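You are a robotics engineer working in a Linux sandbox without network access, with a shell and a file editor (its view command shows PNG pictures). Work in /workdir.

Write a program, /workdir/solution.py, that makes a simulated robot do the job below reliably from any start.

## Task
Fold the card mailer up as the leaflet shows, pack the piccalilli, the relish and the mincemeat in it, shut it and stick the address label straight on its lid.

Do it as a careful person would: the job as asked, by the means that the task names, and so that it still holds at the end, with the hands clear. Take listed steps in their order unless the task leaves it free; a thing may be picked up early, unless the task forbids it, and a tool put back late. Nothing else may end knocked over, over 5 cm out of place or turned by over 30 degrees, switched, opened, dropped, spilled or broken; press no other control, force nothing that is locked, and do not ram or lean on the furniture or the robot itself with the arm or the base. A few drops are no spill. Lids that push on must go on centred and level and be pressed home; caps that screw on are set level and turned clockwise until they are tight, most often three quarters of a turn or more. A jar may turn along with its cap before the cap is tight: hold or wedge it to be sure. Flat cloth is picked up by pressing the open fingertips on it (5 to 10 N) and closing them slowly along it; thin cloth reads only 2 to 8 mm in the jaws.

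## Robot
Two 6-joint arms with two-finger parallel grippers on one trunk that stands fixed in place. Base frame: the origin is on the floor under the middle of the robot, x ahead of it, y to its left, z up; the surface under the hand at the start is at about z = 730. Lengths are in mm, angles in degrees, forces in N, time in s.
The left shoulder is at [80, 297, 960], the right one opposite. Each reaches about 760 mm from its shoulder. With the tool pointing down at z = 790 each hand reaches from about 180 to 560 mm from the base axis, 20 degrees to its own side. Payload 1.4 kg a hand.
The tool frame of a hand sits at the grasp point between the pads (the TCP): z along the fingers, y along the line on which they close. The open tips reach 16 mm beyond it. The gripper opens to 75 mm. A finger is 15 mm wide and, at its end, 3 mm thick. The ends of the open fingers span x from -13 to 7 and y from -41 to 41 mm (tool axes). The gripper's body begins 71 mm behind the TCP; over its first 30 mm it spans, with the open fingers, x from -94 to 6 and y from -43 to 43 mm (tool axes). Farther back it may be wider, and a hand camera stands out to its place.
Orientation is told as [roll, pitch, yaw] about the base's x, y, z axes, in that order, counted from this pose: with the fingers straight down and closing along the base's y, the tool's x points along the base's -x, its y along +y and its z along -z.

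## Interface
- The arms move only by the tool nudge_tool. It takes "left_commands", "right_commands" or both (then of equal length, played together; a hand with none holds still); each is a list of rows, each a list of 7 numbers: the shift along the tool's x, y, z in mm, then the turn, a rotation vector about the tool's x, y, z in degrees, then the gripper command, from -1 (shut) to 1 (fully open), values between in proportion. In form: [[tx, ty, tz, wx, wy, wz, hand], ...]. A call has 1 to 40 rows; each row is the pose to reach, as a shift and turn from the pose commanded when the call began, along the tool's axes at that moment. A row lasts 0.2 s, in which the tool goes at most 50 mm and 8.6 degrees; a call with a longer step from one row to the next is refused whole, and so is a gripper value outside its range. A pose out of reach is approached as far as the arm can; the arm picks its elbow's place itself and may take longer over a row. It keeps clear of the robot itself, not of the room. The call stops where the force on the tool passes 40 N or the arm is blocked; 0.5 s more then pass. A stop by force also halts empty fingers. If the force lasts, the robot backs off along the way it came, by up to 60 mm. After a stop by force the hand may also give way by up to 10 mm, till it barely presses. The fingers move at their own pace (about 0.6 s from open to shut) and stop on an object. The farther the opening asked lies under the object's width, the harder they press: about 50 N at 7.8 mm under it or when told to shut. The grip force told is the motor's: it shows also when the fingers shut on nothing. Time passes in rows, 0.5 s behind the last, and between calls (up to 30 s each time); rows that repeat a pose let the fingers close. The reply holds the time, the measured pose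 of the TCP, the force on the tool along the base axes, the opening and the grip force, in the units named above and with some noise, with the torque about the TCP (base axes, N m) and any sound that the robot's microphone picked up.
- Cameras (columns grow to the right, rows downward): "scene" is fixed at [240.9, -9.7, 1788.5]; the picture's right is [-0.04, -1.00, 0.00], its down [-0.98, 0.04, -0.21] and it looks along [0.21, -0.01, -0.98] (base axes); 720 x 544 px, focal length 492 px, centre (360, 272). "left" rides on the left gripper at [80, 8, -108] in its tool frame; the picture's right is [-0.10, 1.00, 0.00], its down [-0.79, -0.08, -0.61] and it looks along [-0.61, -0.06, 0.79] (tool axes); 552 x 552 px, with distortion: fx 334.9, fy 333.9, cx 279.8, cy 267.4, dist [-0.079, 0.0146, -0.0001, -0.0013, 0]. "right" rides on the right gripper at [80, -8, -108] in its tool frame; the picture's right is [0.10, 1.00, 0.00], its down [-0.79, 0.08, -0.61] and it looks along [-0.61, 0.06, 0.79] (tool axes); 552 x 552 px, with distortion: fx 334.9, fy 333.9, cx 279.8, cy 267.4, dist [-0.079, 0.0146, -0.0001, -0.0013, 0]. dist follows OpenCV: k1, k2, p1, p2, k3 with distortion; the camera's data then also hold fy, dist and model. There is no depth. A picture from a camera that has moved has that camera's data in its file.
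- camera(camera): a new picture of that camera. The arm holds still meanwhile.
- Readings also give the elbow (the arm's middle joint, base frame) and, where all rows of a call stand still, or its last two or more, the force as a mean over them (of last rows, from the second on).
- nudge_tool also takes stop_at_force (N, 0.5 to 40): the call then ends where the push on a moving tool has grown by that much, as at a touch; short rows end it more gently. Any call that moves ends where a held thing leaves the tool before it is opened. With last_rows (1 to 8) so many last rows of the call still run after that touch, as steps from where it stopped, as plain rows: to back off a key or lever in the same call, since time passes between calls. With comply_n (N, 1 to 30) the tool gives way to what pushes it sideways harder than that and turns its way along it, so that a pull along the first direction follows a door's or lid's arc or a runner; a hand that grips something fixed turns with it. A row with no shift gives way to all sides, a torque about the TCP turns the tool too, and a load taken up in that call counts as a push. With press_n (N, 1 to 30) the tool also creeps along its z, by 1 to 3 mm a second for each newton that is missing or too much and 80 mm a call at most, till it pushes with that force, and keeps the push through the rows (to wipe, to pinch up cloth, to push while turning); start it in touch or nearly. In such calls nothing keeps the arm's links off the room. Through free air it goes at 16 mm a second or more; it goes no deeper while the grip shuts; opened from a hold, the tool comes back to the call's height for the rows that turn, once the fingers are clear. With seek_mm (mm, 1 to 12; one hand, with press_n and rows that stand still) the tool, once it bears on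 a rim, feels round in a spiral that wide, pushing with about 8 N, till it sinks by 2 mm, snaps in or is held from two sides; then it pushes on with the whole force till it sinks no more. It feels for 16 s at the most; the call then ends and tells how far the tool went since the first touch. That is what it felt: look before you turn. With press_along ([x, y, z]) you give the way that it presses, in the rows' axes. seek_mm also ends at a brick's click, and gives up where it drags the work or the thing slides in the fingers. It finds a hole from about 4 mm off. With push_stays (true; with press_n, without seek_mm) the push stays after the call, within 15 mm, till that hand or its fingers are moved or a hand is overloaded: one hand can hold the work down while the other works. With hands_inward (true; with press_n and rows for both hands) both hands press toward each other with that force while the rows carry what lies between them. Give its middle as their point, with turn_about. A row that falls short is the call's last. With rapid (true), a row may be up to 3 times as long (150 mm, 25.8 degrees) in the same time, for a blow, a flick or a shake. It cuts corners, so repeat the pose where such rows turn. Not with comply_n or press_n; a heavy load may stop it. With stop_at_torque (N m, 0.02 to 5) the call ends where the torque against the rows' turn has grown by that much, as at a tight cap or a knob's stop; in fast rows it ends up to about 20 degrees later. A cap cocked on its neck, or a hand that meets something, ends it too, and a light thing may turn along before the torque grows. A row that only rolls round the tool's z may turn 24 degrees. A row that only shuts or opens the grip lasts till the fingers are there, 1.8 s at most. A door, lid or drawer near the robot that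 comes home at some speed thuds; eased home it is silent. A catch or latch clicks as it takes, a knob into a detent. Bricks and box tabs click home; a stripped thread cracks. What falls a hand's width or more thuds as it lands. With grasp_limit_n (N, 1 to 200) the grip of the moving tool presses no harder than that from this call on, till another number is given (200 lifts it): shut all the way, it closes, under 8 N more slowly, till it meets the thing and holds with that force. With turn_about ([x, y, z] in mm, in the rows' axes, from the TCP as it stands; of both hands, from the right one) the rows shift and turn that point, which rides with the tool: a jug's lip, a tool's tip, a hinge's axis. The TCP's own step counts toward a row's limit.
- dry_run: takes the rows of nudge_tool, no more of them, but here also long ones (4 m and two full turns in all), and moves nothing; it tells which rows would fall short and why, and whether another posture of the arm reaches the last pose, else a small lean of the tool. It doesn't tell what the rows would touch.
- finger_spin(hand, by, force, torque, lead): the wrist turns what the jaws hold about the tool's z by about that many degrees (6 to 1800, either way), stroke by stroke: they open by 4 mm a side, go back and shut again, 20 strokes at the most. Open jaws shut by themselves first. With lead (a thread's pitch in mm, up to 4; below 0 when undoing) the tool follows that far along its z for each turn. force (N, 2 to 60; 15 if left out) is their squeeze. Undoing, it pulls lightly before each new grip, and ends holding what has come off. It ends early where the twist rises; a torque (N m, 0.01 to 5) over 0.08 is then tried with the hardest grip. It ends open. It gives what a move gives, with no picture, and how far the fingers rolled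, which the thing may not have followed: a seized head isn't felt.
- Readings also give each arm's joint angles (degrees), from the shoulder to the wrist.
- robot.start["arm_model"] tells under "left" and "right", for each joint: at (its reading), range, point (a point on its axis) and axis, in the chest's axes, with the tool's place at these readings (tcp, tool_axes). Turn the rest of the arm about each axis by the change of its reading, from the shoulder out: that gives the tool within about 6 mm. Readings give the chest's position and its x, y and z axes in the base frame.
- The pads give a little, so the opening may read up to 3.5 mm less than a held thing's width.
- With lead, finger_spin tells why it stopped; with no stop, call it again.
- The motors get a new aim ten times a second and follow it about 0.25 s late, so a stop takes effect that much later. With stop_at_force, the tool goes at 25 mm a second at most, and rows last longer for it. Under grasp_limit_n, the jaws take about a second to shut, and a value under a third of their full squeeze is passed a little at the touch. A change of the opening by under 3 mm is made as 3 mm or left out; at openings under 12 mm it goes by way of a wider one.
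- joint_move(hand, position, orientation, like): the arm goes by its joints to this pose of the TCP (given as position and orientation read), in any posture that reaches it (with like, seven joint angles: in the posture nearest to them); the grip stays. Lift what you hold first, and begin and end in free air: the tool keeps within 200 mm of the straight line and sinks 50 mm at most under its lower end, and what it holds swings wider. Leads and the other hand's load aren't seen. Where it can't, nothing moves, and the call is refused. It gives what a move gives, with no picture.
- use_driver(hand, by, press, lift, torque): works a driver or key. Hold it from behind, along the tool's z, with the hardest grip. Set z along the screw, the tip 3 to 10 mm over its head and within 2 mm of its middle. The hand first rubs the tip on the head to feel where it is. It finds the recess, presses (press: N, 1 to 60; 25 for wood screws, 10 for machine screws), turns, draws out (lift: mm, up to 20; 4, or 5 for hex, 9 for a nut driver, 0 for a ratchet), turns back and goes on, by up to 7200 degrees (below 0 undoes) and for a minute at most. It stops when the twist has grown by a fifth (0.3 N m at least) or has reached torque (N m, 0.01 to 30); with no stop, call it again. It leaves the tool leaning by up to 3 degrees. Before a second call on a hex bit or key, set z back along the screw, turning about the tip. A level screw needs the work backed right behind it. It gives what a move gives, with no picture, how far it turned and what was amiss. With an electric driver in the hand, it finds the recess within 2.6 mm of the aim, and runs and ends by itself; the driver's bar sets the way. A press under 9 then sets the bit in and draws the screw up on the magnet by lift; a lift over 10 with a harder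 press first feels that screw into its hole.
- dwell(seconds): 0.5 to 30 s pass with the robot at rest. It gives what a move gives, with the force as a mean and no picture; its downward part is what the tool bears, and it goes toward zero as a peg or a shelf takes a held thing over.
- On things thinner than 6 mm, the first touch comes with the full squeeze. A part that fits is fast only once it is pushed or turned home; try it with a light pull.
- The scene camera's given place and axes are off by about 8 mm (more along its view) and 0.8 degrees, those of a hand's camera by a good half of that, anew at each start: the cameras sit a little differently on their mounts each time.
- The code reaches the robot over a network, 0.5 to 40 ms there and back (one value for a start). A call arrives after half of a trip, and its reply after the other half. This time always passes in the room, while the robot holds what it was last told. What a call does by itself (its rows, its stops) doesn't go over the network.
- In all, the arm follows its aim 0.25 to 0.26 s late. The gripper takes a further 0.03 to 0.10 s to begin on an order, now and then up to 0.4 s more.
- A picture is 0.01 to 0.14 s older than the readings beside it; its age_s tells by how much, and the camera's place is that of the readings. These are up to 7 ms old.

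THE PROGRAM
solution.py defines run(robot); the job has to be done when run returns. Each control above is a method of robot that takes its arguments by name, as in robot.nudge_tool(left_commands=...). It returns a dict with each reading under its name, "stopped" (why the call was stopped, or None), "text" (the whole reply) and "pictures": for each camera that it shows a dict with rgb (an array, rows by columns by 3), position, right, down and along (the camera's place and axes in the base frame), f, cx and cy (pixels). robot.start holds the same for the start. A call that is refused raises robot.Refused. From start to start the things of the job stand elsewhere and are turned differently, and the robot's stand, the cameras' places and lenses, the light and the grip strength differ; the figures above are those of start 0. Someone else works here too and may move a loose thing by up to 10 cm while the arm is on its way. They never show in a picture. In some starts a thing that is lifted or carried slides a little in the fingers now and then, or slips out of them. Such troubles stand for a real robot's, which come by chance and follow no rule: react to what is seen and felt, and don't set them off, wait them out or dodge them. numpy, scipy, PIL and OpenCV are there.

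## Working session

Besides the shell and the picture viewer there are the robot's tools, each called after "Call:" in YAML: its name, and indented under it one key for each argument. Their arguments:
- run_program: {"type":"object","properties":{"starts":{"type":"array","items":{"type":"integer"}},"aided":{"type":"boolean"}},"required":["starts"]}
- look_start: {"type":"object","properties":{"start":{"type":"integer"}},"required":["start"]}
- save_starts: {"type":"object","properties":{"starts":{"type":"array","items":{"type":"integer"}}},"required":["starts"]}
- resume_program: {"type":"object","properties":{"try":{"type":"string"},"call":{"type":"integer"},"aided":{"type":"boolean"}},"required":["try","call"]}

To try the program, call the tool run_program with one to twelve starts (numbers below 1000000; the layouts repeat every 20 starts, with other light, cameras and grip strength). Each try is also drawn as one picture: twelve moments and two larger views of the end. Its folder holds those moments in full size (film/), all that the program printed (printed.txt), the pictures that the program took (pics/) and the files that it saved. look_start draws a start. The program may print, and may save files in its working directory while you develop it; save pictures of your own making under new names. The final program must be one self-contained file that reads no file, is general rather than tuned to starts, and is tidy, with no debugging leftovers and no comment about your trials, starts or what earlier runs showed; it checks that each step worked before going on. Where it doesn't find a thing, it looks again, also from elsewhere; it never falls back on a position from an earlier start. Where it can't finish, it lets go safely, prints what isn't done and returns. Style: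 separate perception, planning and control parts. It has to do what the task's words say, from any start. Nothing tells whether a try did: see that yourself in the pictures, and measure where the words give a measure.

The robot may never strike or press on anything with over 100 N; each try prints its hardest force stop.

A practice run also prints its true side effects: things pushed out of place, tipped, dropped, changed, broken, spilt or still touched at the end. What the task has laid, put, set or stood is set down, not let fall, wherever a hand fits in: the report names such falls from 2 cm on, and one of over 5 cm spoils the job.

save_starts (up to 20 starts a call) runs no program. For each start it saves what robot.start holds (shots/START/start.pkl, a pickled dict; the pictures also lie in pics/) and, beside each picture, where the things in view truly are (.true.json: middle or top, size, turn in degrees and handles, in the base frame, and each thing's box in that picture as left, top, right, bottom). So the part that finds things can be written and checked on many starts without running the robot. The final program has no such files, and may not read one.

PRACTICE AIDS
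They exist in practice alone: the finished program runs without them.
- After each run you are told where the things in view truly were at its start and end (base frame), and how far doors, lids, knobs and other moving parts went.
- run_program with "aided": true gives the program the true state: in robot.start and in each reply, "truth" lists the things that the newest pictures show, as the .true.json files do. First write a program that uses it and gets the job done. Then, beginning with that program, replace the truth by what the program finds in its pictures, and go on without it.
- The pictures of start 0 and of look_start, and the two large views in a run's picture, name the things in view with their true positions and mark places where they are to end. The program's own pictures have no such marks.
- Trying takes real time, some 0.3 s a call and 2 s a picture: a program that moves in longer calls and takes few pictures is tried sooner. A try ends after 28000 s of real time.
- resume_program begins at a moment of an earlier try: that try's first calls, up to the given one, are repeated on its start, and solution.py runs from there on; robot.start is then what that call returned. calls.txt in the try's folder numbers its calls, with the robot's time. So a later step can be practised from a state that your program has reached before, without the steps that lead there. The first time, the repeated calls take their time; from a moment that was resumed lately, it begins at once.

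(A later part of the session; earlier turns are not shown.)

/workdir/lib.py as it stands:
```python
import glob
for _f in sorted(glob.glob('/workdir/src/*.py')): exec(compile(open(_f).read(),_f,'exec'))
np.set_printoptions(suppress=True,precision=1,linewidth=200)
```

View /workdir/v/s.png

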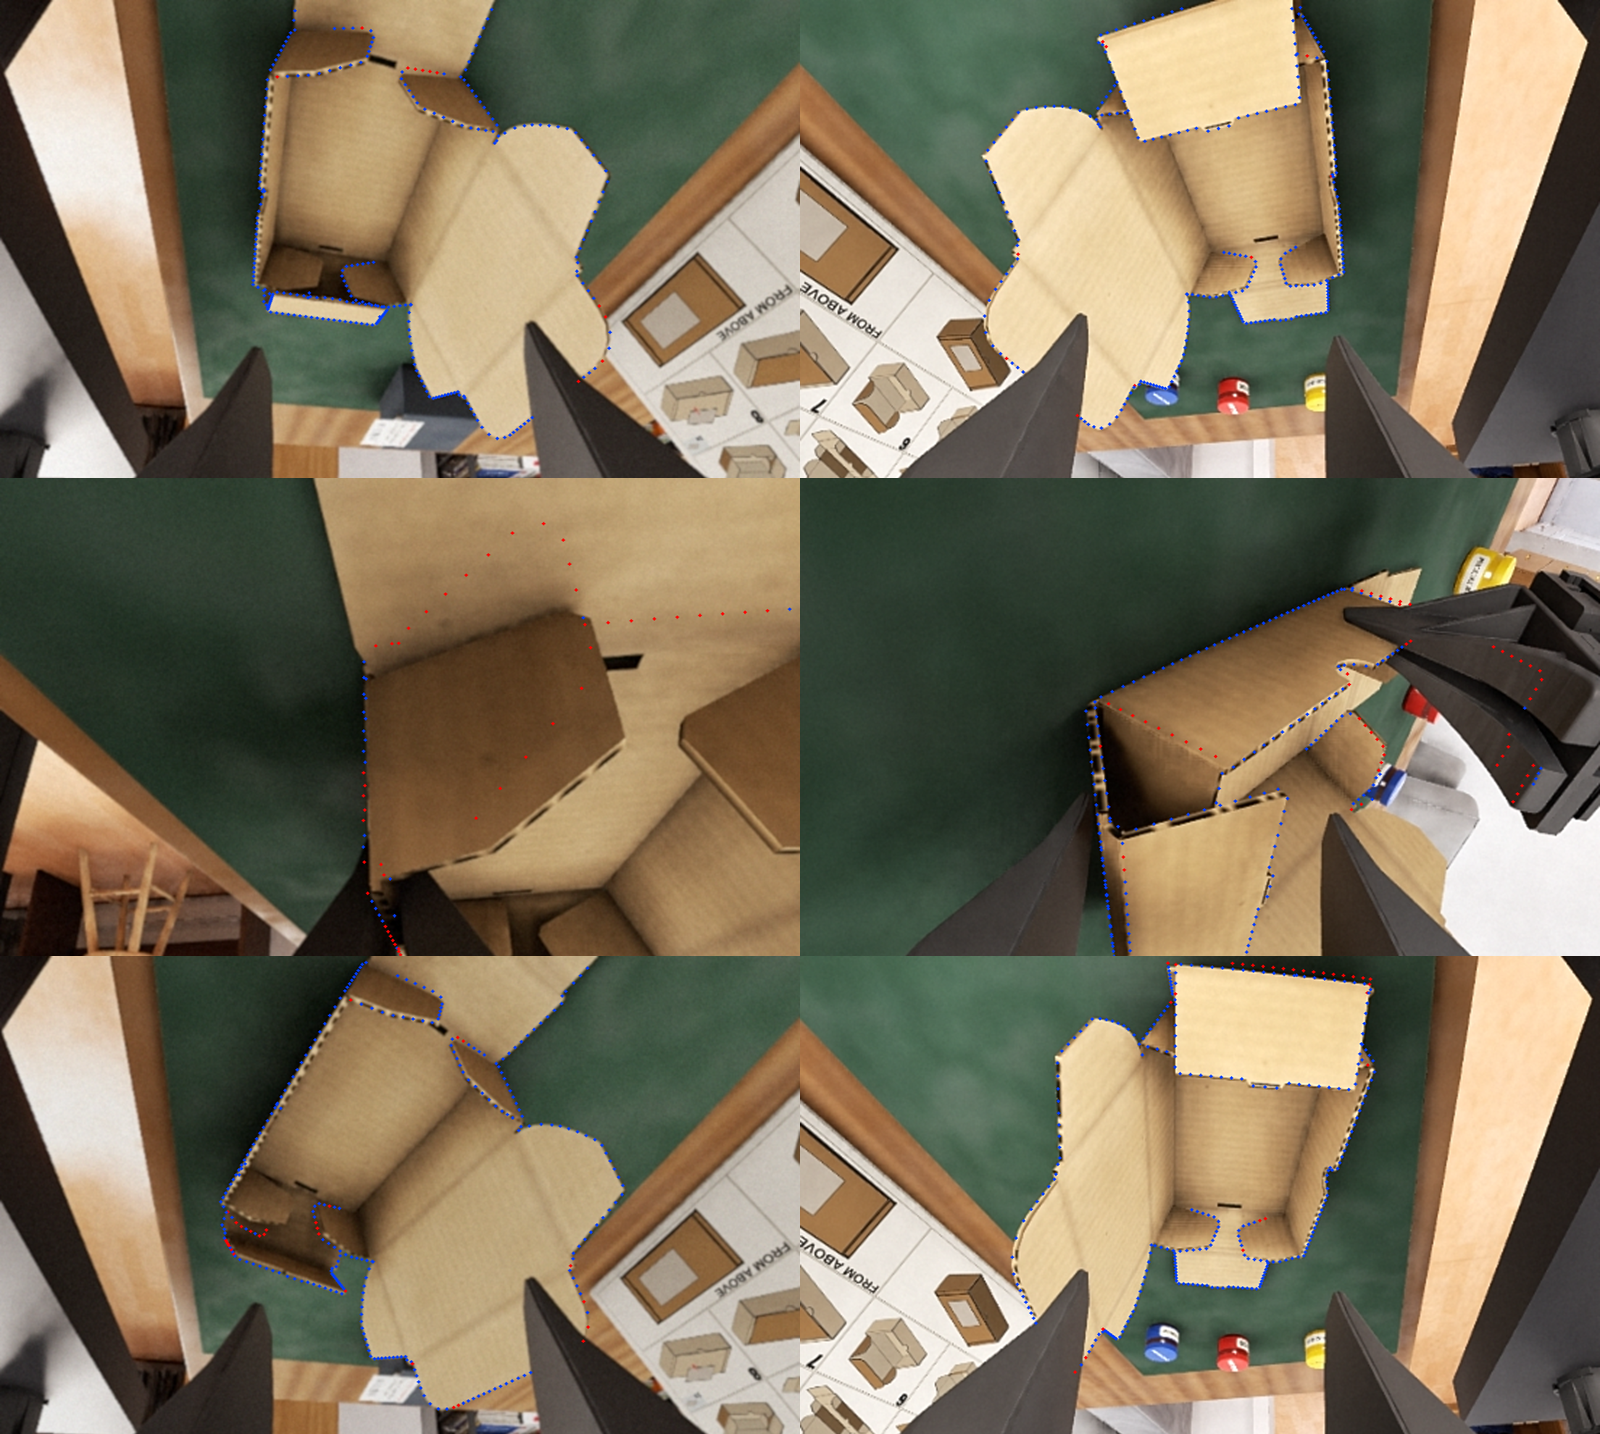

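```bash
cd /workdir && ls && wc -l src/*.py x.py && cat src/a_geom.py
```

```text
__pycache__
all.sh
dev.py
fm.py
last.sh
lay.py
lib.py
ob.py
pics
runs
sh.py
shots
solution.py
src
start0
t.py
t2.py
tab.py
tab2.py
v
x.py
   303 src/a_geom.py
   250 src/b_see.py
   195 src/b_see2.py
   246 src/c_ctl.py
   686 src/d_plan.py
   651 src/e_job.py
   168 x.py
  2499 total
import math
import re
from collections import Counter, namedtuple
from functools import lru_cache, partial

import numpy as np
import cv2
from scipy.optimize import least_squares
from scipy.sparse.csgraph import dijkstra
from scipy.spatial.transform import Rotation

# ======================================================================
# Geometry
# ======================================================================

X, Y, Z = np.eye(3)
HANDS = ("left", "right")
TOOL_DOWN = np.diag([-1.0, 1.0, -1.0])


def vec(*values):
    return np.array(values, float)


def unit(v):
    v = np.asarray(v, float)
    return v / np.linalg.norm(v)


def turn(axis, degrees):
    return cv2.Rodrigues(unit(axis) * np.radians(degrees))[0]


def rotvec(matrix):
    return Rotation.from_matrix(matrix).as_rotvec(degrees=True)


def from_rotvec(degrees):
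    return cv2.Rodrigues(np.radians(np.asarray(degrees, float)))[0]


def pose(rotation=None, position=(0, 0, 0)):
    out = np.eye(4)
    if rotation is not None:
        out[:3, :3] = rotation
    out[:3, 3] = position
    return out


def inverse(t):
    return pose(t[:3, :3].T, -t[:3, :3].T @ t[:3, 3])


def apply(t, points):
    return np.asarray(points, float) @ t[:3, :3].T + t[:3, 3]


def shifted(t, by):
    return pose(None, by) @ t


def twist(values):
    """The pose with this shift (mm) and rotation vector (degrees)."""
    return pose(from_rotvec(values[3:6]), values[:3])


def untwist(t):
    return np.r_[t[:3, 3], rotvec(t[:3, :3])]


def about(point, axis, degrees):
    r = turn(axis, degrees)
    return pose(r, point - r @ point)


def blend(a, b, share):
    step = rotvec(a[:3, :3].T @ b[:3, :3])
    return pose(a[:3, :3] @ from_rotvec(step * share), a[:3, 3] + (b[:3, 3] - a[:3, 3]) * share)


def flat_pose(x, y, yaw, z=0.0):
    return pose(turn(Z, yaw), (x, y, z))


def heading(degrees):
    return vec(np.cos(np.radians(degrees)), np.sin(np.radians(degrees)), 0)


def tool_axes(spin=0.0, lean=0.0, toward=0.0):
    """Fingers down, spun about the vertical, then leant so that they point toward a heading."""
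    return turn(np.cross(heading(toward), Z), lean) @ turn(Z, spin) @ TOOL_DOWN


def screws(points, axes):
    """For each axis through a point, how a pose changes as it turns about that axis."""
    out = np.zeros((len(axes), 4, 4))
    out[:, :3, :3] = np.cross(np.eye(3), axes[:, None])
    out[:, :3, 3] = np.cross(points, axes)
    return out


class Kinematics:
    """Forward and inverse kinematics of one arm, from the robot's arm model."""

    JOINTS = [0, 1, 3, 4, 5, 6]
    RADII = vec(32, 32, 32, 32, 46, 40, 40, 40, 40)

    def __init__(self, model, chest):
        self.at = np.array(model["at"])[self.JOINTS]
        self.range = np.array(model["range"])[self.JOINTS]
        self.points = apply(chest, np.array(model["point"])[self.JOINTS])
        self.axes = np.array([unit(a) for a in np.array(model["axis"])[self.JOINTS] @ chest[:3, :3].T])
        self.screws = screws(self.points, self.axes)
        axes = Rotation.from_matrix(np.array(model["tool_axes"]).T).as_matrix()
        self.tool = chest @ pose(axes, model["tcp"])
        self.base, shoulder, elbow, wrist = self.points[:4]
        centre = self.points[5] + self.axes[5] * ((self.points[4] - self.points[5]) @ self.axes[5])
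        self.centre = apply(inverse(self.tool), centre)
        self.shoulder = vec(np.linalg.norm((shoulder - self.base)[:2]), shoulder[2])
        self.links = [np.linalg.norm(b - a) for a, b in ((shoulder, elbow), (elbow, wrist), (wrist, centre))]
        self.zero = self.angles(self.tool)
        self.signs = np.sign([(self.angles(self.forward(self.at + step)) - self.zero) @ step for step in np.eye(6)])

    def chain(self, q):
        """The tool's pose, and a point on each joint's axis and its direction."""
        angles = np.radians(q - self.at)[..., None, None]
        turns = np.eye(4) + np.sin(angles) * self.screws + (1 - np.cos(angles)) * (self.screws @ self.screws)
        for i in range(1, 6):
            turns[..., i, :, :] = turns[..., i - 1, :, :] @ turns[..., i, :, :]
        points, axes = (np.einsum("...kij,kj->...ki", turns[..., :3, :3], v) for v in (self.points, self.axes))
        return turns[..., 5, :, :] @ self.tool, points + turns[..., :3, 3], axes

    def forward(self, q):
        return self.chain(q)[0]

    def angles(self, t):
        """The arm's angles for tool poses, elbow up; beyond its reach the elbow's comes out below zero."""
        upper, fore, hand = self.links
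        r = t[..., :3, :3]
        dx, dy, dz = (r @ self.centre + t[..., :3, 3] - (self.base[0], self.base[1], self.shoulder[1])).T
        swing = np.arctan2(dy, dx)
        c, s = np.cos(swing), np.sin(swing)
        side = c * r[..., 1, :].T - s * r[..., 0, :].T
        pitch = np.arctan2(c * r[..., 0, 2] + s * r[..., 1, 2], -r[..., 2, 2])
        far = np.hypot(dx, dy) - self.shoulder[0] - hand * np.sin(pitch)
        high = dz + hand * np.cos(pitch)
        bend = (far * far + high * high - upper * upper - fore * fore) / (2 * upper * fore)
        elbow = np.arccos(np.clip(bend, -1, 1)) + np.minimum(1 - bend, 0)
        raised = np.arctan2(high, far) + np.arctan2(fore * np.sin(elbow), upper + fore * np.cos(elbow))
        return np.degrees([swing, raised, elbow, pitch - raised + elbow, np.arcsin(np.clip(side[2], -1, 1)),
                           np.arctan2(side[0], side[1])]).T

    def solve(self, t):
        return self.at + self.signs * (self.angles(t) - self.zero)

    def slack(self, q):
        """Degrees to the nearest joint limit; a nearly straight or tightly folded elbow counts as one."""
        elbow = q[..., 2]
        return np.minimum(np.minimum(q - self.range[:, 0], self.range[:, 1] - q).min(-1),
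                          np.minimum(elbow - 22, 160 - elbow))

    def forearm(self, t):
        """The middles of balls (see RADII) that stand for the wrist, its motor and the forearm, for each tool pose."""
        swing, raised, elbow, wrist = np.radians(self.angles(t)).T[:4, :, None]
        slope, pitch = raised - elbow, wrist + raised - elbow
        ahead = np.cos(swing) * X + np.sin(swing) * Y
        centre = t[:, :3, :3] @ self.centre + t[:, :3, 3]
        up, out = Z * np.cos(pitch) - ahead * np.sin(pitch), Z * np.sin(pitch) + ahead * np.cos(pitch)
        joint, along = centre + self.links[2] * up, ahead * np.cos(slope) + Z * np.sin(slope)
        return np.stack([centre, centre + 36 * out, centre + 70 * out, centre + 37 * up - 10 * out]
                        + [joint - back * along for back in (-8, 50, 100, 160, 220)], 1)

    def weight(self, q):
        """The torque of the arm's own weight on each joint (N m), roughly."""
        tool, points, axes = self.chain(q)
        masses = ((0.8, apply(tool, (-44, 0, -90)), 6), (0.4, points[4], 4),
                  (1.0, points[2:4].mean(0), 3), (1.4, points[1:3].mean(0), 2))
        torque = np.zeros(6)
        for mass, place, count in masses:
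            arms = place - points[:count]
            torque[:count] += 0.00981 * mass * (axes[:count, 1] * arms[:, 0] - axes[:count, 0] * arms[:, 1])
        return torque


# ----------------------------------------------------------------------
# The mailer: its origin is the middle of its floor's upper face, x points to the lid, y to the left
# ----------------------------------------------------------------------

THICK = 3.0
SIDES = {"left": 1, "right": -1}


def other_side(side):
    return "left" if side == "right" else "right"


def mirrored(half):
    half = np.array(half, float)
    return np.vstack([half, half[::-1] * (1, -1)])


def lift(points, z=0.0):
    return np.c_[points, np.full(len(points), z)]


def along_outline(outline, spacing, shortest=0.0):
    """Points along a closed outline, and its direction at each."""
    points, tangents = [], []
    for a, b in zip(outline, np.roll(outline, -1, 0)):
        length = np.linalg.norm(b - a)
        if length > max(shortest, 1e-6):
            count = max(1, int(length / spacing))
            share = (np.arange(count) + 0.5) / count
            points.append(a + share[:, None] * (b - a))
            tangents.append(np.tile((b - a) / length, (count, 1)))
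    return np.vstack(points), np.vstack(tangents)


class Panel:
    """A piece of the blank, as it lies flat, and the crease by which it hangs on its parent."""

    def __init__(self, parent, crease, outward, outline):
        self.parent, self.outward = parent, np.asarray(outward, float)
        self.hinge = self.outward * crease - Z * THICK / 2
        self.axis = np.cross(self.outward, Z)
        self.outline = np.array(outline, float)
        low, high = self.outline.min(0), self.outline.max(0)
        grid = np.mgrid[low[0] + 6:high[0]:13, low[1] + 6:high[1]:13].reshape(2, -1).T
        self.cloud = lift(np.vstack([along_outline(self.outline, 7.0)[0], grid[self.covers(grid)]]), -THICK / 2)

    def covers(self, points):
        a, b = self.outline, np.roll(self.outline, -1, 0)
        x, y = points[:, :1], points[:, 1:2]
        beside = (a[:, 1] > y) != (b[:, 1] > y)
        cut = a[:, 0] + (y - a[:, 1]) * (b[:, 0] - a[:, 0]) / np.where(a[:, 1] == b[:, 1], 1, b[:, 1] - a[:, 1])
        return np.sum(beside & (x < cut), 1) % 2 == 1


def cut_panels():
    ear = np.array([(52.9, 87.4), (52.9, 130), (58.3, 134.3), (86.1, 134.3), (100.5, 109.3), (102, 87.4)])
    wing = np.array([(106, 79), (108.1, 86.9), (111.4, 93.8), (117.3, 101.2), (126.4, 109.3), (137.3, 116.6),
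                     (148.5, 122.9), (181.4, 122.9), (196.9, 79)])
    outer = mirrored([(90.7, 52.7), (143.8, 52.7)])[:, ::-1]
    top = mirrored([(143.8, 48.9), (150.6, 48.5)])[:, ::-1]
    inner = mirrored([(150.6, 48.5), (200.7, 45.7), (200.7, 9.5), (203.6, 9)])[:, ::-1]
    panels = {
        "base": Panel(None, 0, X, mirrored([(-51.5, 90.7), (51.5, 90.7)])),
        "front wall": Panel("base", 51.5, -X, mirrored([(-93.7, 0.1), (-95, 5), (-98.8, 8.9), (-104, 10.3),
                                                        (-104, 87.7), (-51.5, 87.7)])),
        "back wall": Panel("base", 51.5, X, mirrored([(51.5, 87.7), (104, 87.7)])),
        "lid": Panel("back wall", 104, X, mirrored([(104, 79.5), (202, 79.5)])),
        "tuck flap": Panel("lid", 202, X, mirrored([(202, 74.7), (227.9, 74.7), (235.8, 73.2), (243.1, 68.4),
                                                    (248.1, 61.2), (249.7, 52.4)]))}
    for side, s in SIDES.items():
        panels[side + " front ear"] = Panel("front wall", 87.4, s * Y, ear * (-1, s))
        panels[side + " back ear"] = Panel("back wall", 87.4, s * Y, ear * (1, s))
        panels[side + " lid wing"] = Panel("lid", 79, s * Y, wing * (1, s))
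        panels[side + " outer wall"] = Panel("base", 90.7, s * Y, outer * (1, s))
        panels[side + " wall top"] = Panel(side + " outer wall", 143.8, s * Y, top * (1, s))
        panels[side + " inner wall"] = Panel(side + " wall top", 150.6, s * Y, inner * (1, s))
    return panels


PANELS = cut_panels()

JARS = ("piccalilli", "relish", "mincemeat")
JAR_RADIUS, JAR_HEIGHT = 21.0, 38.0
JAR_POINTS = np.array([radius * heading(h) + z * Z for h in range(0, 360, 24)
                       for radius, z in ((JAR_RADIUS, 20), (JAR_RADIUS, JAR_HEIGHT), (13, JAR_HEIGHT))])


class Mailer:
    """The mailer's place, the angles of its creases, and the spots of its floor on which jars stand."""

    def __init__(self, place, angles=None, contents=None):
        self.place, self.contents = place, contents or {}
        self.angles = {**dict.fromkeys(PANELS, 0.0), **(angles or {})}
        self.frames = {"base": place}
        for name, panel in list(PANELS.items())[1:]:
            self.frames[name] = self.frames[panel.parent] @ about(panel.hinge, panel.axis, self.angles[name])

    def bent(self, angles):
        return Mailer(self.place, {**self.angles, **angles}, self.contents)

    def moved(self, place):
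        return Mailer(place, self.angles, self.contents)

    def filled(self, contents):
        return Mailer(self.place, self.angles, contents)

    def point(self, name, *flat):
        return apply(self.frames[name], flat)

    def direction(self, name, flat):
        return self.frames[name][:3, :3] @ flat

    def cloud(self, without=()):
        return np.vstack([apply(self.frames[name], panel.cloud) for name, panel in PANELS.items() if name not in without]
                         + [apply(self.place, JAR_POINTS + (*spot, 0)) for spot in self.contents.values()])

    def on_face(self, name, *flat):
        """A point of a panel's outer face, and the direction in which a push there folds the panel."""
        return self.point(name, *flat, -THICK), self.direction(name, Z)
```

```bash
cd /workdir && cat src/b_see.py src/b_see2.py
```

```text
# ======================================================================
# Perception
# ======================================================================

class View:
    """A picture with its lens and the place of its camera."""

    def __init__(self, data):
        self.rgb = np.asarray(data["rgb"])
        self.f = vec(data["f"], data.get("fy", data["f"]))
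        self.centre = vec(data["cx"], data["cy"]) - 0.5
        self.dist = np.array(data.get("dist", np.zeros(5)), float)
        axes = np.array([data["right"], data["down"], data["along"]], float).T
        self.given = pose(Rotation.from_matrix(axes).as_matrix(), data["position"])
        self.pose = self.given
        self.image = cv2.GaussianBlur(self.rgb.astype(np.float32), (0, 0), 0.7)

    def project(self, points, camera=None):
        """Pixels of points in the room; those out of sight come far outside the picture."""
        p = apply(inverse(self.pose if camera is None else camera), points)
        depth = np.maximum(p[..., 2], 1e-3)
        x, y = p[..., 0] / depth, p[..., 1] / depth
        r2 = np.minimum(x * x + y * y, 4.0)
        k1, k2, p1, p2, k3 = self.dist
        gain = 1 + r2 * (k1 + r2 * (k2 + r2 * k3))
        u = x * gain + 2 * p1 * x * y + p2 * (r2 + 2 * x * x)
        v = y * gain + p1 * (r2 + 2 * y * y) + 2 * p2 * x * y
        pixels = np.stack([u, v], -1) * self.f + self.centre
        return np.where((p[..., 2:] > 15) & (r2[..., None] < 4), pixels, -1e4)

    def rays(self, pixels):
        lens = np.array([[self.f[0], 0, self.centre[0]], [0, self.f[1], self.centre[1]], [0, 0, 1]])
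        flat = cv2.undistortPoints(np.asarray(pixels, float).reshape(-1, 1, 2), lens, self.dist)[:, 0]
        return np.c_[flat, np.ones(len(flat))] @ self.pose[:3, :3].T

    def on_level(self, pixels, z):
        rays = self.rays(pixels)
        return self.pose[:3, 3] + rays * ((z - self.pose[2, 3]) / rays[:, 2:])

    def inside(self, pixels, margin=2):
        h, w = self.rgb.shape[:2]
        return np.all((pixels >= margin) & (pixels <= vec(w - 1, h - 1) - margin), -1)

    def sample(self, pixels, image=None):
        p = np.asarray(pixels, np.float32)
        grid = p.reshape(-1, 1, 2) if p.ndim == 2 else p
        out = cv2.remap(self.image if image is None else image, grid[..., 0].copy(), grid[..., 1].copy(),
                        cv2.INTER_LINEAR)
        return out[:, 0] if p.ndim == 2 else out


def is_green(rgb):
    r, g, b = np.moveaxis(rgb + 4.0, -1, 0)
    return (g > 1.12 * r) & (g > 1.0 * b) & (g > 22)


def is_card(rgb):
    r, g, b = np.moveaxis(rgb + 4.0, -1, 0)
    return (r > 1.0 * g) & (r < 1.5 * g) & (g > 1.08 * b) & (g < 2.0 * b) & (r > 100)


BLANK = mirrored([(-93.7, 0.1), (-95, 5), (-98.8, 8.9), (-104, 10.3), (-104, 88), (-102, 88.1), (-100.5, 109.3),
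                  (-86.1, 134.3), (-58.3, 134.3), (-52.9, 130), (-52.7, 143.8), (-48.9, 143.9), (-45.7, 200.7),
                  (-9.5, 200.7), (-9, 203.6), (9, 203.6), (9.5, 200.7), (45.7, 200.7), (48.9, 143.9), (52.7, 143.8),
                  (52.9, 130), (58.3, 134.3), (86.1, 134.3), (100.5, 109.3), (102, 87.4), (108.1, 86.9),
                  (111.4, 93.8), (117.3, 101.2), (126.4, 109.3), (137.3, 116.6), (148.5, 122.9), (181.4, 122.9),
                  (196.4, 80.5), (202, 80), (202, 74.7), (227.9, 74.7), (235.8, 73.2), (243.1, 68.4),
                  (248.1, 61.2), (249.7, 52.4)])


def find_blank(view, z, centre, reach, yaws, cell=3.0):
    """The flat blank's pose on the level z, by matching its shape; and the share of it that agrees."""
    half = int((reach + 290) / cell)
    steps = np.arange(-half, half + 1) * cell
    gx, gy = np.meshgrid(centre[0] + steps, centre[1] + steps, indexing="ij")
    colours = view.sample(view.project(np.stack([gx, gy, np.full_like(gx, z)], -1)))
    card, green = is_card(colours).astype(np.float32), is_green(colours).astype(np.float32)
    size = int(290 / cell)
    best = (-np.inf, None)
    for yaw in yaws:
        shape = np.zeros((2 * size + 1, 2 * size + 1), np.uint8)
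        corners = (BLANK @ turn(Z, yaw)[:2, :2].T / cell + size)[:, ::-1]
        cv2.fillPoly(shape, [np.round(corners * 16).astype(np.int32)], 1, shift=4)
        disc = cv2.getStructuringElement(cv2.MORPH_ELLIPSE, (11, 11))
        rim = (cv2.dilate(shape, disc) - shape).astype(np.float32)
        hem = (shape - cv2.erode(shape, disc)).astype(np.float32)
        score = (cv2.matchTemplate(green, rim - shape, cv2.TM_CCORR)
                 + cv2.matchTemplate(card, hem - rim, cv2.TM_CCORR)) / (rim.sum() + hem.sum())
        i, j = np.unravel_index(score.argmax(), score.shape)
        if score[i, j] > best[0]:
            best = (score[i, j], flat_pose(gx[i + size, j + size], gy[i + size, j + size], yaw, z))
    return best[1], best[0]


def card_edges(view, points, tangents, outward, camera, reach):
    """Where card meets the green board near these model points: (indices, pixels, normals)."""
    pixels = view.project(points, camera)
    along = view.project(points + 0.5 * tangents, camera) - pixels
    normals = along[:, ::-1] * (1, -1) / np.maximum(np.linalg.norm(along, axis=1), 1e-9)[:, None]
    normals *= np.sign(np.sum(normals * (view.project(points + 0.5 * outward, camera) - pixels), 1))[:, None]
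    steps = np.arange(-reach - 6, reach + 6.1, 0.5)
    lines = pixels[:, None] + steps[None, :, None] * normals[:, None]
    colours = view.sample(lines)
    red = colours[..., 0]
    drop = red[:, 10:-14] - red[:, 14:-10]
    good = is_card(colours[:, 6:-18]) & is_green(colours[:, 24:]) & view.inside(lines[:, 12:-12], 6)
    merit = np.where(good, drop * (1 - 0.3 * np.abs(steps[12:-12]) / reach), 0)
    merit[:, [0, -1]] = 0
    at = merit.argmax(1)
    rows = np.flatnonzero((merit.max(1) > 12) & (at > 0))
    at = at[rows]
    a, b, c = drop[rows, at - 1], drop[rows, at], drop[rows, at + 1]
    peak = (b >= a) & (b >= c)
    offset = steps[12:-12][at] + 0.25 * (a - c) / np.minimum(a - 2 * b + c, -1e-6)
    rows = rows[peak]
    return rows, pixels[rows] + offset[peak, None] * normals[rows], normals[rows]


def fit_camera_to_blank(view, blank, camera):
    """The camera's pose that lays the blank's outline on the picture, with the edges used."""
    flat, direction = along_outline(BLANK, 4.0, 6.0)
    points = apply(blank, lift(flat))
    tangents = lift(direction) @ blank[:3, :3].T
    outward = np.cross(Z, tangents)
    for reach in (22, 12, 6, 3):
        rows, pixels, normals = card_edges(view, points, tangents, outward, camera, reach)
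        if len(rows) < 40:
            return None

        def misfit(x):
            off = np.sum((view.project(points[rows], camera @ twist(x)) - pixels) * normals, 1)
            return np.r_[off, x[:3] / 60, x[3:] / 12]

        fit = least_squares(misfit, np.zeros(6), loss="soft_l1", f_scale=reach / 8)
        camera = camera @ twist(fit.x)
    return camera, points[rows], pixels, normals, fit.fun[:-6]


def finger_tip(views, mount, guess):
    """The pixel of an open finger's end, from pictures in which card or board lies behind it."""
    view = views[0]
    centre = view.project(guess, mount)
    ahead = unit(centre - view.project(guess - 12 * Z, mount))
    across = ahead[::-1] * (1, -1)
    steps = np.arange(-30, 30.1, 0.25)
    grid = centre + steps[:, None, None] * ahead + steps[None, :, None] * across
    found = []
    for view in views:
        colours = view.sample(grid)
        behind = np.median(colours[-40:].reshape(-1, 3), 0)
        finger = ~(is_card(colours) | is_green(colours))
        if finger[-40:].mean() > 0.03 or not 0.1 < finger[:40].mean() < 0.8:
            continue
        _, parts = cv2.connectedComponents(cv2.morphologyEx(finger.astype(np.uint8), cv2.MORPH_OPEN, np.ones((9, 9))))
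        part = parts == np.bincount(parts[:20].ravel())[1:].argmax() + 1 if parts[:20].any() else None
        if part is None:
            continue
        end = np.flatnonzero(part.any(1))[-1]
        if not 40 < end < len(steps) - 40 or part[end - 20:end].sum(1).max() > 48:
            continue
        middle = int(np.nonzero(part[end - 14:end - 4])[1].mean())
        line = colours[end - 20:end + 24, middle - 2:middle + 3].mean(1)
        inner, outer = line[:6].mean(0), line[-6:].mean(0)
        if np.linalg.norm(inner - outer) < 25:
            continue
        reach = ((line - outer) @ (inner - outer)).sum() / np.sum((inner - outer) ** 2)
        band = colours[end - 14:end - 4, max(middle - 28, 0):middle + 29].mean(0)
        weight = np.linalg.norm(band - outer, axis=1) > 0.5 * np.linalg.norm(inner - outer)
        side = steps[max(middle - 28, 0) + np.flatnonzero(weight)].mean()
        found.append(centre + (steps[end - 20] + 0.25 * reach) * ahead + side * across)
    return np.median(found, 0) if found else None


class Calibration:
    """Where a hand truly is, given its joints' readings and the side on which their play lies."""

    GIVE = vec(0.065, 0.065, 0.065, 0.52, 0.52, 0.52)
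    PRIOR = np.r_[[0] * 12, GIVE, -0.18, -0.06, -0.04, -0.08, -0.1, -0.15, [0] * 6]
    SPREAD = np.r_[[3.5] * 3, [0.4] * 3, [2.0] * 6, 0.5 * GIVE, [0.08] * 6, [6.0] * 3, [0.8] * 3]
    PIVOT = pose(None, (350, 0, 780))
    FINGER_ENDS = (vec(4.5, -38.5, 16.5), vec(4.5, 38.5, 16.5))

    def __init__(self, kin, mount):
        self.kin, self.given_mount = kin, mount
        self.sightings, self.ends = [], None
        self.set(self.PRIOR)

    def set(self, x):
        self.x = x
        self.mount = self.given_mount @ twist(x[:6])
        self.offset, self.sag, self.play = x[6:12], x[12:18], x[18:24]
        self.stand = self.PIVOT @ twist(x[24:]) @ inverse(self.PIVOT)

    def link_angles(self, q, lead, weight=None):
        return q + self.offset + self.sag * (self.kin.weight(q) if weight is None else weight) + self.play * lead

    def motor_angles(self, q, lead):
        return q - self.offset - self.sag * self.kin.weight(q) - self.play * lead

    def tool(self, links):
        return self.stand @ self.kin.forward(links)

    def solve(self, tool):
        return self.kin.solve(inverse(self.stand) @ tool)

    def add(self, view, q, lead, blank):
        """Takes in a picture of the flat blank; tells whether the blank was found in it."""
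        seen, score = find_blank(view, blank[2, 3], blank[:2, 3], 70, np.arange(-10, 10.1, 2.5) + yaw_of(blank))
        fit = fit_camera_to_blank(view, np.eye(4), inverse(seen) @ view.pose) if score > 0.15 else None
        if fit is None or len(fit[1]) < 70 or np.std(fit[4]) > 0.45:
            return False
        camera, points, pixels, normals, misfit = fit
        slopes = np.array([np.sum((view.project(points, camera @ twist(step)) - pixels) * normals, 1) - misfit
                           for step in 0.01 * np.eye(6)]).T / 0.01
        doubt = np.linalg.inv(slopes.T @ slopes * 375 / len(points)) + np.diag([0.09] * 3 + [0.0025] * 3)
        self.sightings.append((q, lead, self.kin.weight(q), inverse(camera), np.linalg.cholesky(np.linalg.inv(doubt)).T))
        return True

    def misfit(self, x, blank):
        self.set(x)
        back = inverse(blank)
        parts = [scale @ untwist(seen @ back @ self.tool(self.link_angles(q, lead, weight)) @ self.mount)
                 for q, lead, weight, seen, scale in self.sightings]
        if self.ends is not None:
            view, pixels = self.ends
            parts.append((view.project(np.array(self.FINGER_ENDS), self.mount) - pixels).ravel() / 0.25)
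        return np.concatenate(parts + [(x - self.PRIOR) / self.SPREAD])


def yaw_of(t):
    return math.degrees(math.atan2(t[1, 0], t[0, 0]))


def calibrate(calibrations, blank):
    """Fits the hands' calibrations to their sightings; returns the blank's pose that goes with them."""
    size = len(Calibration.PRIOR)

    def placed(x):
        return blank @ flat_pose(*x[:3])

    def misfit(x):
        return np.concatenate([x[:3] / (20, 20, 2)] + [c.misfit(x[3 + i * size:3 + (i + 1) * size], placed(x))
                                                       for i, c in enumerate(calibrations)])

    x = least_squares(misfit, np.r_[0, 0, 0, np.concatenate([c.x for c in calibrations])], max_nfev=8).x
    x = least_squares(misfit, x, loss="soft_l1", f_scale=1.5, max_nfev=12).x
    misfit(x)
    return placed(x)


# ----------------------------------------------------------------------
# Seeing how the mailer lies and how far it is folded
# ----------------------------------------------------------------------

NAMES = list(PANELS)


def hangs_on(name, other):
    return name is not None and (name == other or hangs_on(PANELS[name].parent, other))


def panel_edges():
    """Points along all cuts and creases: their panels, places, directions, outward directions, and which are creases."""
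    found = []
    for index, (name, panel) in enumerate(PANELS.items()):
        points, tangents = along_outline(panel.outline, 5.0, 5.0)
        outward = tangents[:, ::-1] * (1, -1)
        outward *= np.where(panel.covers(points + 0.3 * outward), -1, 1)[:, None]

        def on_crease(child):
            return (np.abs((points - child.hinge[:2]) @ child.outward[:2]) < 1) & child.covers(points + child.outward[:2])

        free = ~np.any([on_crease(child) & (child.parent == name) for child in PANELS.values()], 0)
        found.append([part[free] for part in (np.full(len(points), index), lift(points, -THICK / 2), lift(tangents),
                                              lift(outward), on_crease(panel) & (index > 0))])
    return [np.concatenate(part) for part in zip(*found)]


def panel_chart():
    cells = np.mgrid[-260:260, -260:260].reshape(2, -1).T + 0.5
    return np.max([(index + 1) * panel.covers(cells) for index, panel in enumerate(PANELS.values())], 0).reshape(520, 520) - 1


class Sight:
    """A picture of the mailer, ready to be compared with a model of it."""

    EDGES, CHART = panel_edges(), panel_chart()
    PARENTS = np.array([NAMES.index(panel.parent or "base") for panel in PANELS.values()])

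    def __init__(self, view, mailer):
        self.view, self.shift = view, np.zeros(3)
        logs = np.log(view.image + 10)
        green, card = is_green(view.image), is_card(view.image)
        warmth, redness = logs[..., 0] - logs[..., 2], logs[..., 0] - logs[..., 1]
        hue = redness / np.maximum(warmth, 0.05)
        sample = card & (cv2.resize(self.shape(mailer), card.shape[::-1]) > 0)
        usual = np.median(hue[sample]) if sample.any() else 0.3
        brown = (warmth > 0.22) & (redness > 0) & (hue < 0.65)
        green &= redness < -0.15
        self.layers = np.dstack([logs, np.float32(brown) - np.float32(green)])
        evidence = np.float32(brown & (hue < usual + 0.1)) - np.float32(green)
        self.evidence = cv2.resize(evidence, None, fx=1 / 3, fy=1 / 3, interpolation=cv2.INTER_AREA)

    def shape(self, mailer):
        shape = np.zeros(np.array(self.view.rgb.shape[:2]) // 3, np.uint8)
        corners = [apply(mailer.frames[name], lift(panel.outline, -THICK / 2)) for name, panel in PANELS.items()]
        pixels = (self.view.project(np.vstack(corners) + self.shift) - 1) / 3
        for part in np.split(pixels, np.cumsum([len(c) for c in corners])[:-1]):
            if part.min() > -3000:
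                cv2.fillPoly(shape, [np.round(part * 16).astype(np.int32)], 1, shift=4)
        return shape

    def depths(self, frames, eye, points):
        """How far along the line of sight to each point, as a share of it, each panel is met."""
        starts = np.einsum("kj,kji->ki", eye - frames[:, :3, 3], frames[:, :3, :3])
        rays = (points - eye) @ frames[:, :3, :3]
        share = -(starts[:, 2:] + THICK / 2) / np.where(rays[..., 2] == 0, 1e-9, rays[..., 2])
        cells = np.clip(starts[:, None, :2] + share[..., None] * rays[..., :2] + 260, 0, 519).astype(int)
        return np.where((self.CHART[cells[..., 0], cells[..., 1]] == np.arange(len(frames))[:, None]) & (share > 0), share, np.inf)

    def edges(self, mailer):
        """The model's edges in view: their panels, points, directions along and across, and which have card behind them."""
        frames, eye = np.array(list(mailer.frames.values())), self.view.pose[:3, 3] - self.shift
        owner, *flat, crease = self.EDGES
        points, along, outward = (np.einsum("nij,nj->ni", frames[owner, :3, :3], v) for v in flat)
        points += frames[owner, :3, 3]
        normal, beside, rays = frames[owner, :3, 2], frames[self.PARENTS[owner], :3, 2], points - eye
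        outward = np.where(crease[:, None], outward - normal - beside, outward)
        across = np.cross(rays, along)
        across *= (np.sign(np.sum(across * outward, 1)) / np.linalg.norm(across, axis=1))[:, None]
        bulge = np.where(crease, np.minimum(np.sum(across * outward, 1), 1), np.abs(np.sum(across * normal, 1)))
        points += across * (bulge * THICK / 2)[:, None]
        ridge = (np.sum(normal * beside, 1) < 0.8) & (np.maximum(np.sum(rays * normal, 1), np.sum(rays * beside, 1)) > 0)
        met = self.depths(frames, eye, points + across).min(0)
        seen = (ridge | ~crease) & (met > 1.012)
        return owner[seen], points[seen], along[seen], across[seen], np.isfinite(met[seen])

    def match(self, mailer, reach):
        """The model's edges, with how far off the picture's edge lies at each and how well it agrees."""
        owner, points, along, across, backed = self.edges(mailer)
        pixels, ahead, aside = self.view.project(np.array([points, points + along, points + across]) + self.shift)
        ahead, aside = ahead - pixels, aside - pixels
        scale = np.maximum(np.linalg.norm(aside, axis=1), 1e-3)
        steps = np.arange(-reach - 3, reach + 4)
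        lines = pixels[:, None] + steps[:, None] * (aside / scale[:, None])[:, None]
        layers = sum(self.view.sample(lines + by * ahead[:, None], self.layers) for by in (-2.3, 0, 2.3)) / 3
        rise = np.linalg.norm(layers[:, 2:, :3] - layers[:, :-2, :3], axis=2)
        a, b, c = rise[:, 1:-3], rise[:, 2:-2], rise[:, 3:-1]
        inner, outer = layers[:, :-6, 3], layers[:, 6:, 3]
        fitting = np.where(backed[:, None], 0.6 * (outer > 0.3), np.interp(outer, (-1, 0, 1), (1, 0.5, 0.3)))
        merit = np.clip(b / 0.2 - 0.15, 0, 1) * ((b >= a) & (b > c) & (inner > 0.3)) * fitting
        merit *= 1 - 0.5 * (steps[3:-3] / reach) ** 2
        rows, at = np.arange(len(points)), merit.argmax(1)
        a, b, c = a[rows, at], b[rows, at], c[rows, at]
        off = (at - reach + np.clip(0.5 * (a - c) / np.minimum(a - 2 * b + c, -1e-6), -0.5, 0.5)) / scale
        known = self.view.inside(pixels, 4) & (np.abs(layers[:, reach:reach + 7, 3]).max(1) > 0.5)
        return [part[known] for part in (owner, points, across, off, merit[rows, at])]

    def score(self, mailer, reach=2):
        return np.sum(self.match(mailer, reach)[-1] - 0.25) + 0.12 * np.sum(self.evidence * self.shape(mailer))


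class MailerFit:
    """Fits the mailer's place and the angles of its creases to pictures."""

    MOVES = np.array([[hangs_on(name, other) for other in NAMES[1:]] for name in NAMES])

    def __init__(self, views, mailer):
        self.sights = [Sight(view, mailer) for view in views]

    def score(self, mailer, reach=2):
        return sum(sight.score(mailer, reach) for sight in self.sights)

    def refine(self, start, reaches=(10, 7, 5, 3, 3)):
        """The model nearby whose edges lie best on those of the pictures."""
        spread = np.r_[12, 12, 4, np.full(len(NAMES) - 1, 5.0), np.full(3 * len(self.sights), 0.7)]
        mailer, x = start, np.zeros(len(spread))
        x[len(NAMES) + 2:] = np.ravel([sight.shift for sight in self.sights])
        for reach in reaches:
            pivots = np.array([mailer.place[:3, 3]] + [mailer.point(name, *PANELS[name].hinge) for name in NAMES[1:]])
            axes = np.radians([Z] + [mailer.direction(name, PANELS[name].axis) for name in NAMES[1:]])
            parts = []
            for index, sight in enumerate(self.sights):
                owner, points, across, off, merit = sight.match(mailer, reach)
                turning = np.einsum("nkj,nj->nk", np.cross(axes, points[:, None] - pivots), across)
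                turning[:, 1:] *= self.MOVES[owner]
                parts.append((np.c_[across[:, :2], turning, np.kron(np.eye(len(self.sights))[index], across)], off, merit))
            slopes, off, merit = (np.concatenate(part) for part in zip(*parts))
            step = np.zeros(len(x))
            for width in np.geomspace(reach, reach / 4, 4):
                weight = 0.2 * merit / (1 + ((off - slopes @ step) / width) ** 2) ** 2
                step = np.linalg.solve(slopes.T * weight @ slopes + np.diag(spread ** -2), slopes.T * weight @ off - x / spread ** 2)
            x += step
            mailer = Mailer(shifted(start.place @ flat_pose(0, 0, x[2]), (*x[:2], 0)),
                            {name: start.angles[name] + more for name, more in zip(NAMES[1:], x[3:])}, start.contents)
            for sight, shift in zip(self.sights, x[len(NAMES) + 2:].reshape(-1, 3)):
                sight.shift = shift.copy()
        return mailer

    def best(self, mailer, rivals, count=2):
        """The mailer, or one of its rivals if that fits clearly better."""
        shifts, top = [sight.shift for sight in self.sights], self.score(mailer) + 2
        for rival in sorted(rivals, key=lambda rival: -self.score(rival, 4))[:count]:
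            rival = self.refine(rival)
            if self.score(rival) > top:
                mailer, shifts, top = rival, [sight.shift for sight in self.sights], self.score(rival)
            for sight, shift in zip(self.sights, shifts):
                sight.shift = shift
        return mailer

    def displaced(self, mailer):
        """The places, up to a hand's length away, at which the mailer would cover most card and least of the board."""
        cloud = mailer.cloud()[::6] - mailer.place[:3, 3]
        spots = mailer.place[:3, 3] + lift(np.mgrid[-108:109:12, -108:109:12].reshape(2, -1).T)
        found = []
        for yaw in range(-24, 25, 8):
            points = spots[:, None] + cloud @ turn(Z, yaw).T
            votes = sum(sight.view.sample((sight.view.project(points) - 1) / 3, sight.evidence) for sight in self.sights)
            found.append(mailer.moved(pose(turn(Z, yaw) @ mailer.place[:3, :3], spots[votes.sum(1).argmax()])))
        return found

    def find(self, guesses):
        """The model that fits best, from these guesses and from all that differ from them by one fold."""
        mailer = self.best(self.refine(guesses[0]), guesses[1:])
        mailer = self.best(mailer, self.displaced(mailer))
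        for folds in other_folds(mailer):
            mailer = self.best(mailer, [mailer.bent(angles) for angles in folds], 1)
        return self.refine(mailer, (3, 3))


def side_angles(side, outer, roll):
    return {side + " outer wall": outer, side + " wall top": roll / 2, side + " inner wall": roll / 2}


def other_folds(mailer):
    """For each crease, the angles that it might have."""
    ranges = {"back wall": range(0, 97, 4), "front wall": range(0, 97, 8), "lid": range(-44, 96, 4),
              "tuck flap": range(-10, 111, 8)}
    for side in SIDES:
        ranges.update({f"{side} {part}": range(-10, 131, 9) for part in ("lid wing", "front ear", "back ear")})
    rolls = [(outer, roll) for outer in range(0, 91, 10) for roll in range(0, 2 * outer + 21, 20) if roll <= 180]
    return ([[{name: angle} for angle in angles] for name, angles in ranges.items()]
            + [[side_angles(side, *roll) for roll in rolls] for side in SIDES])
```

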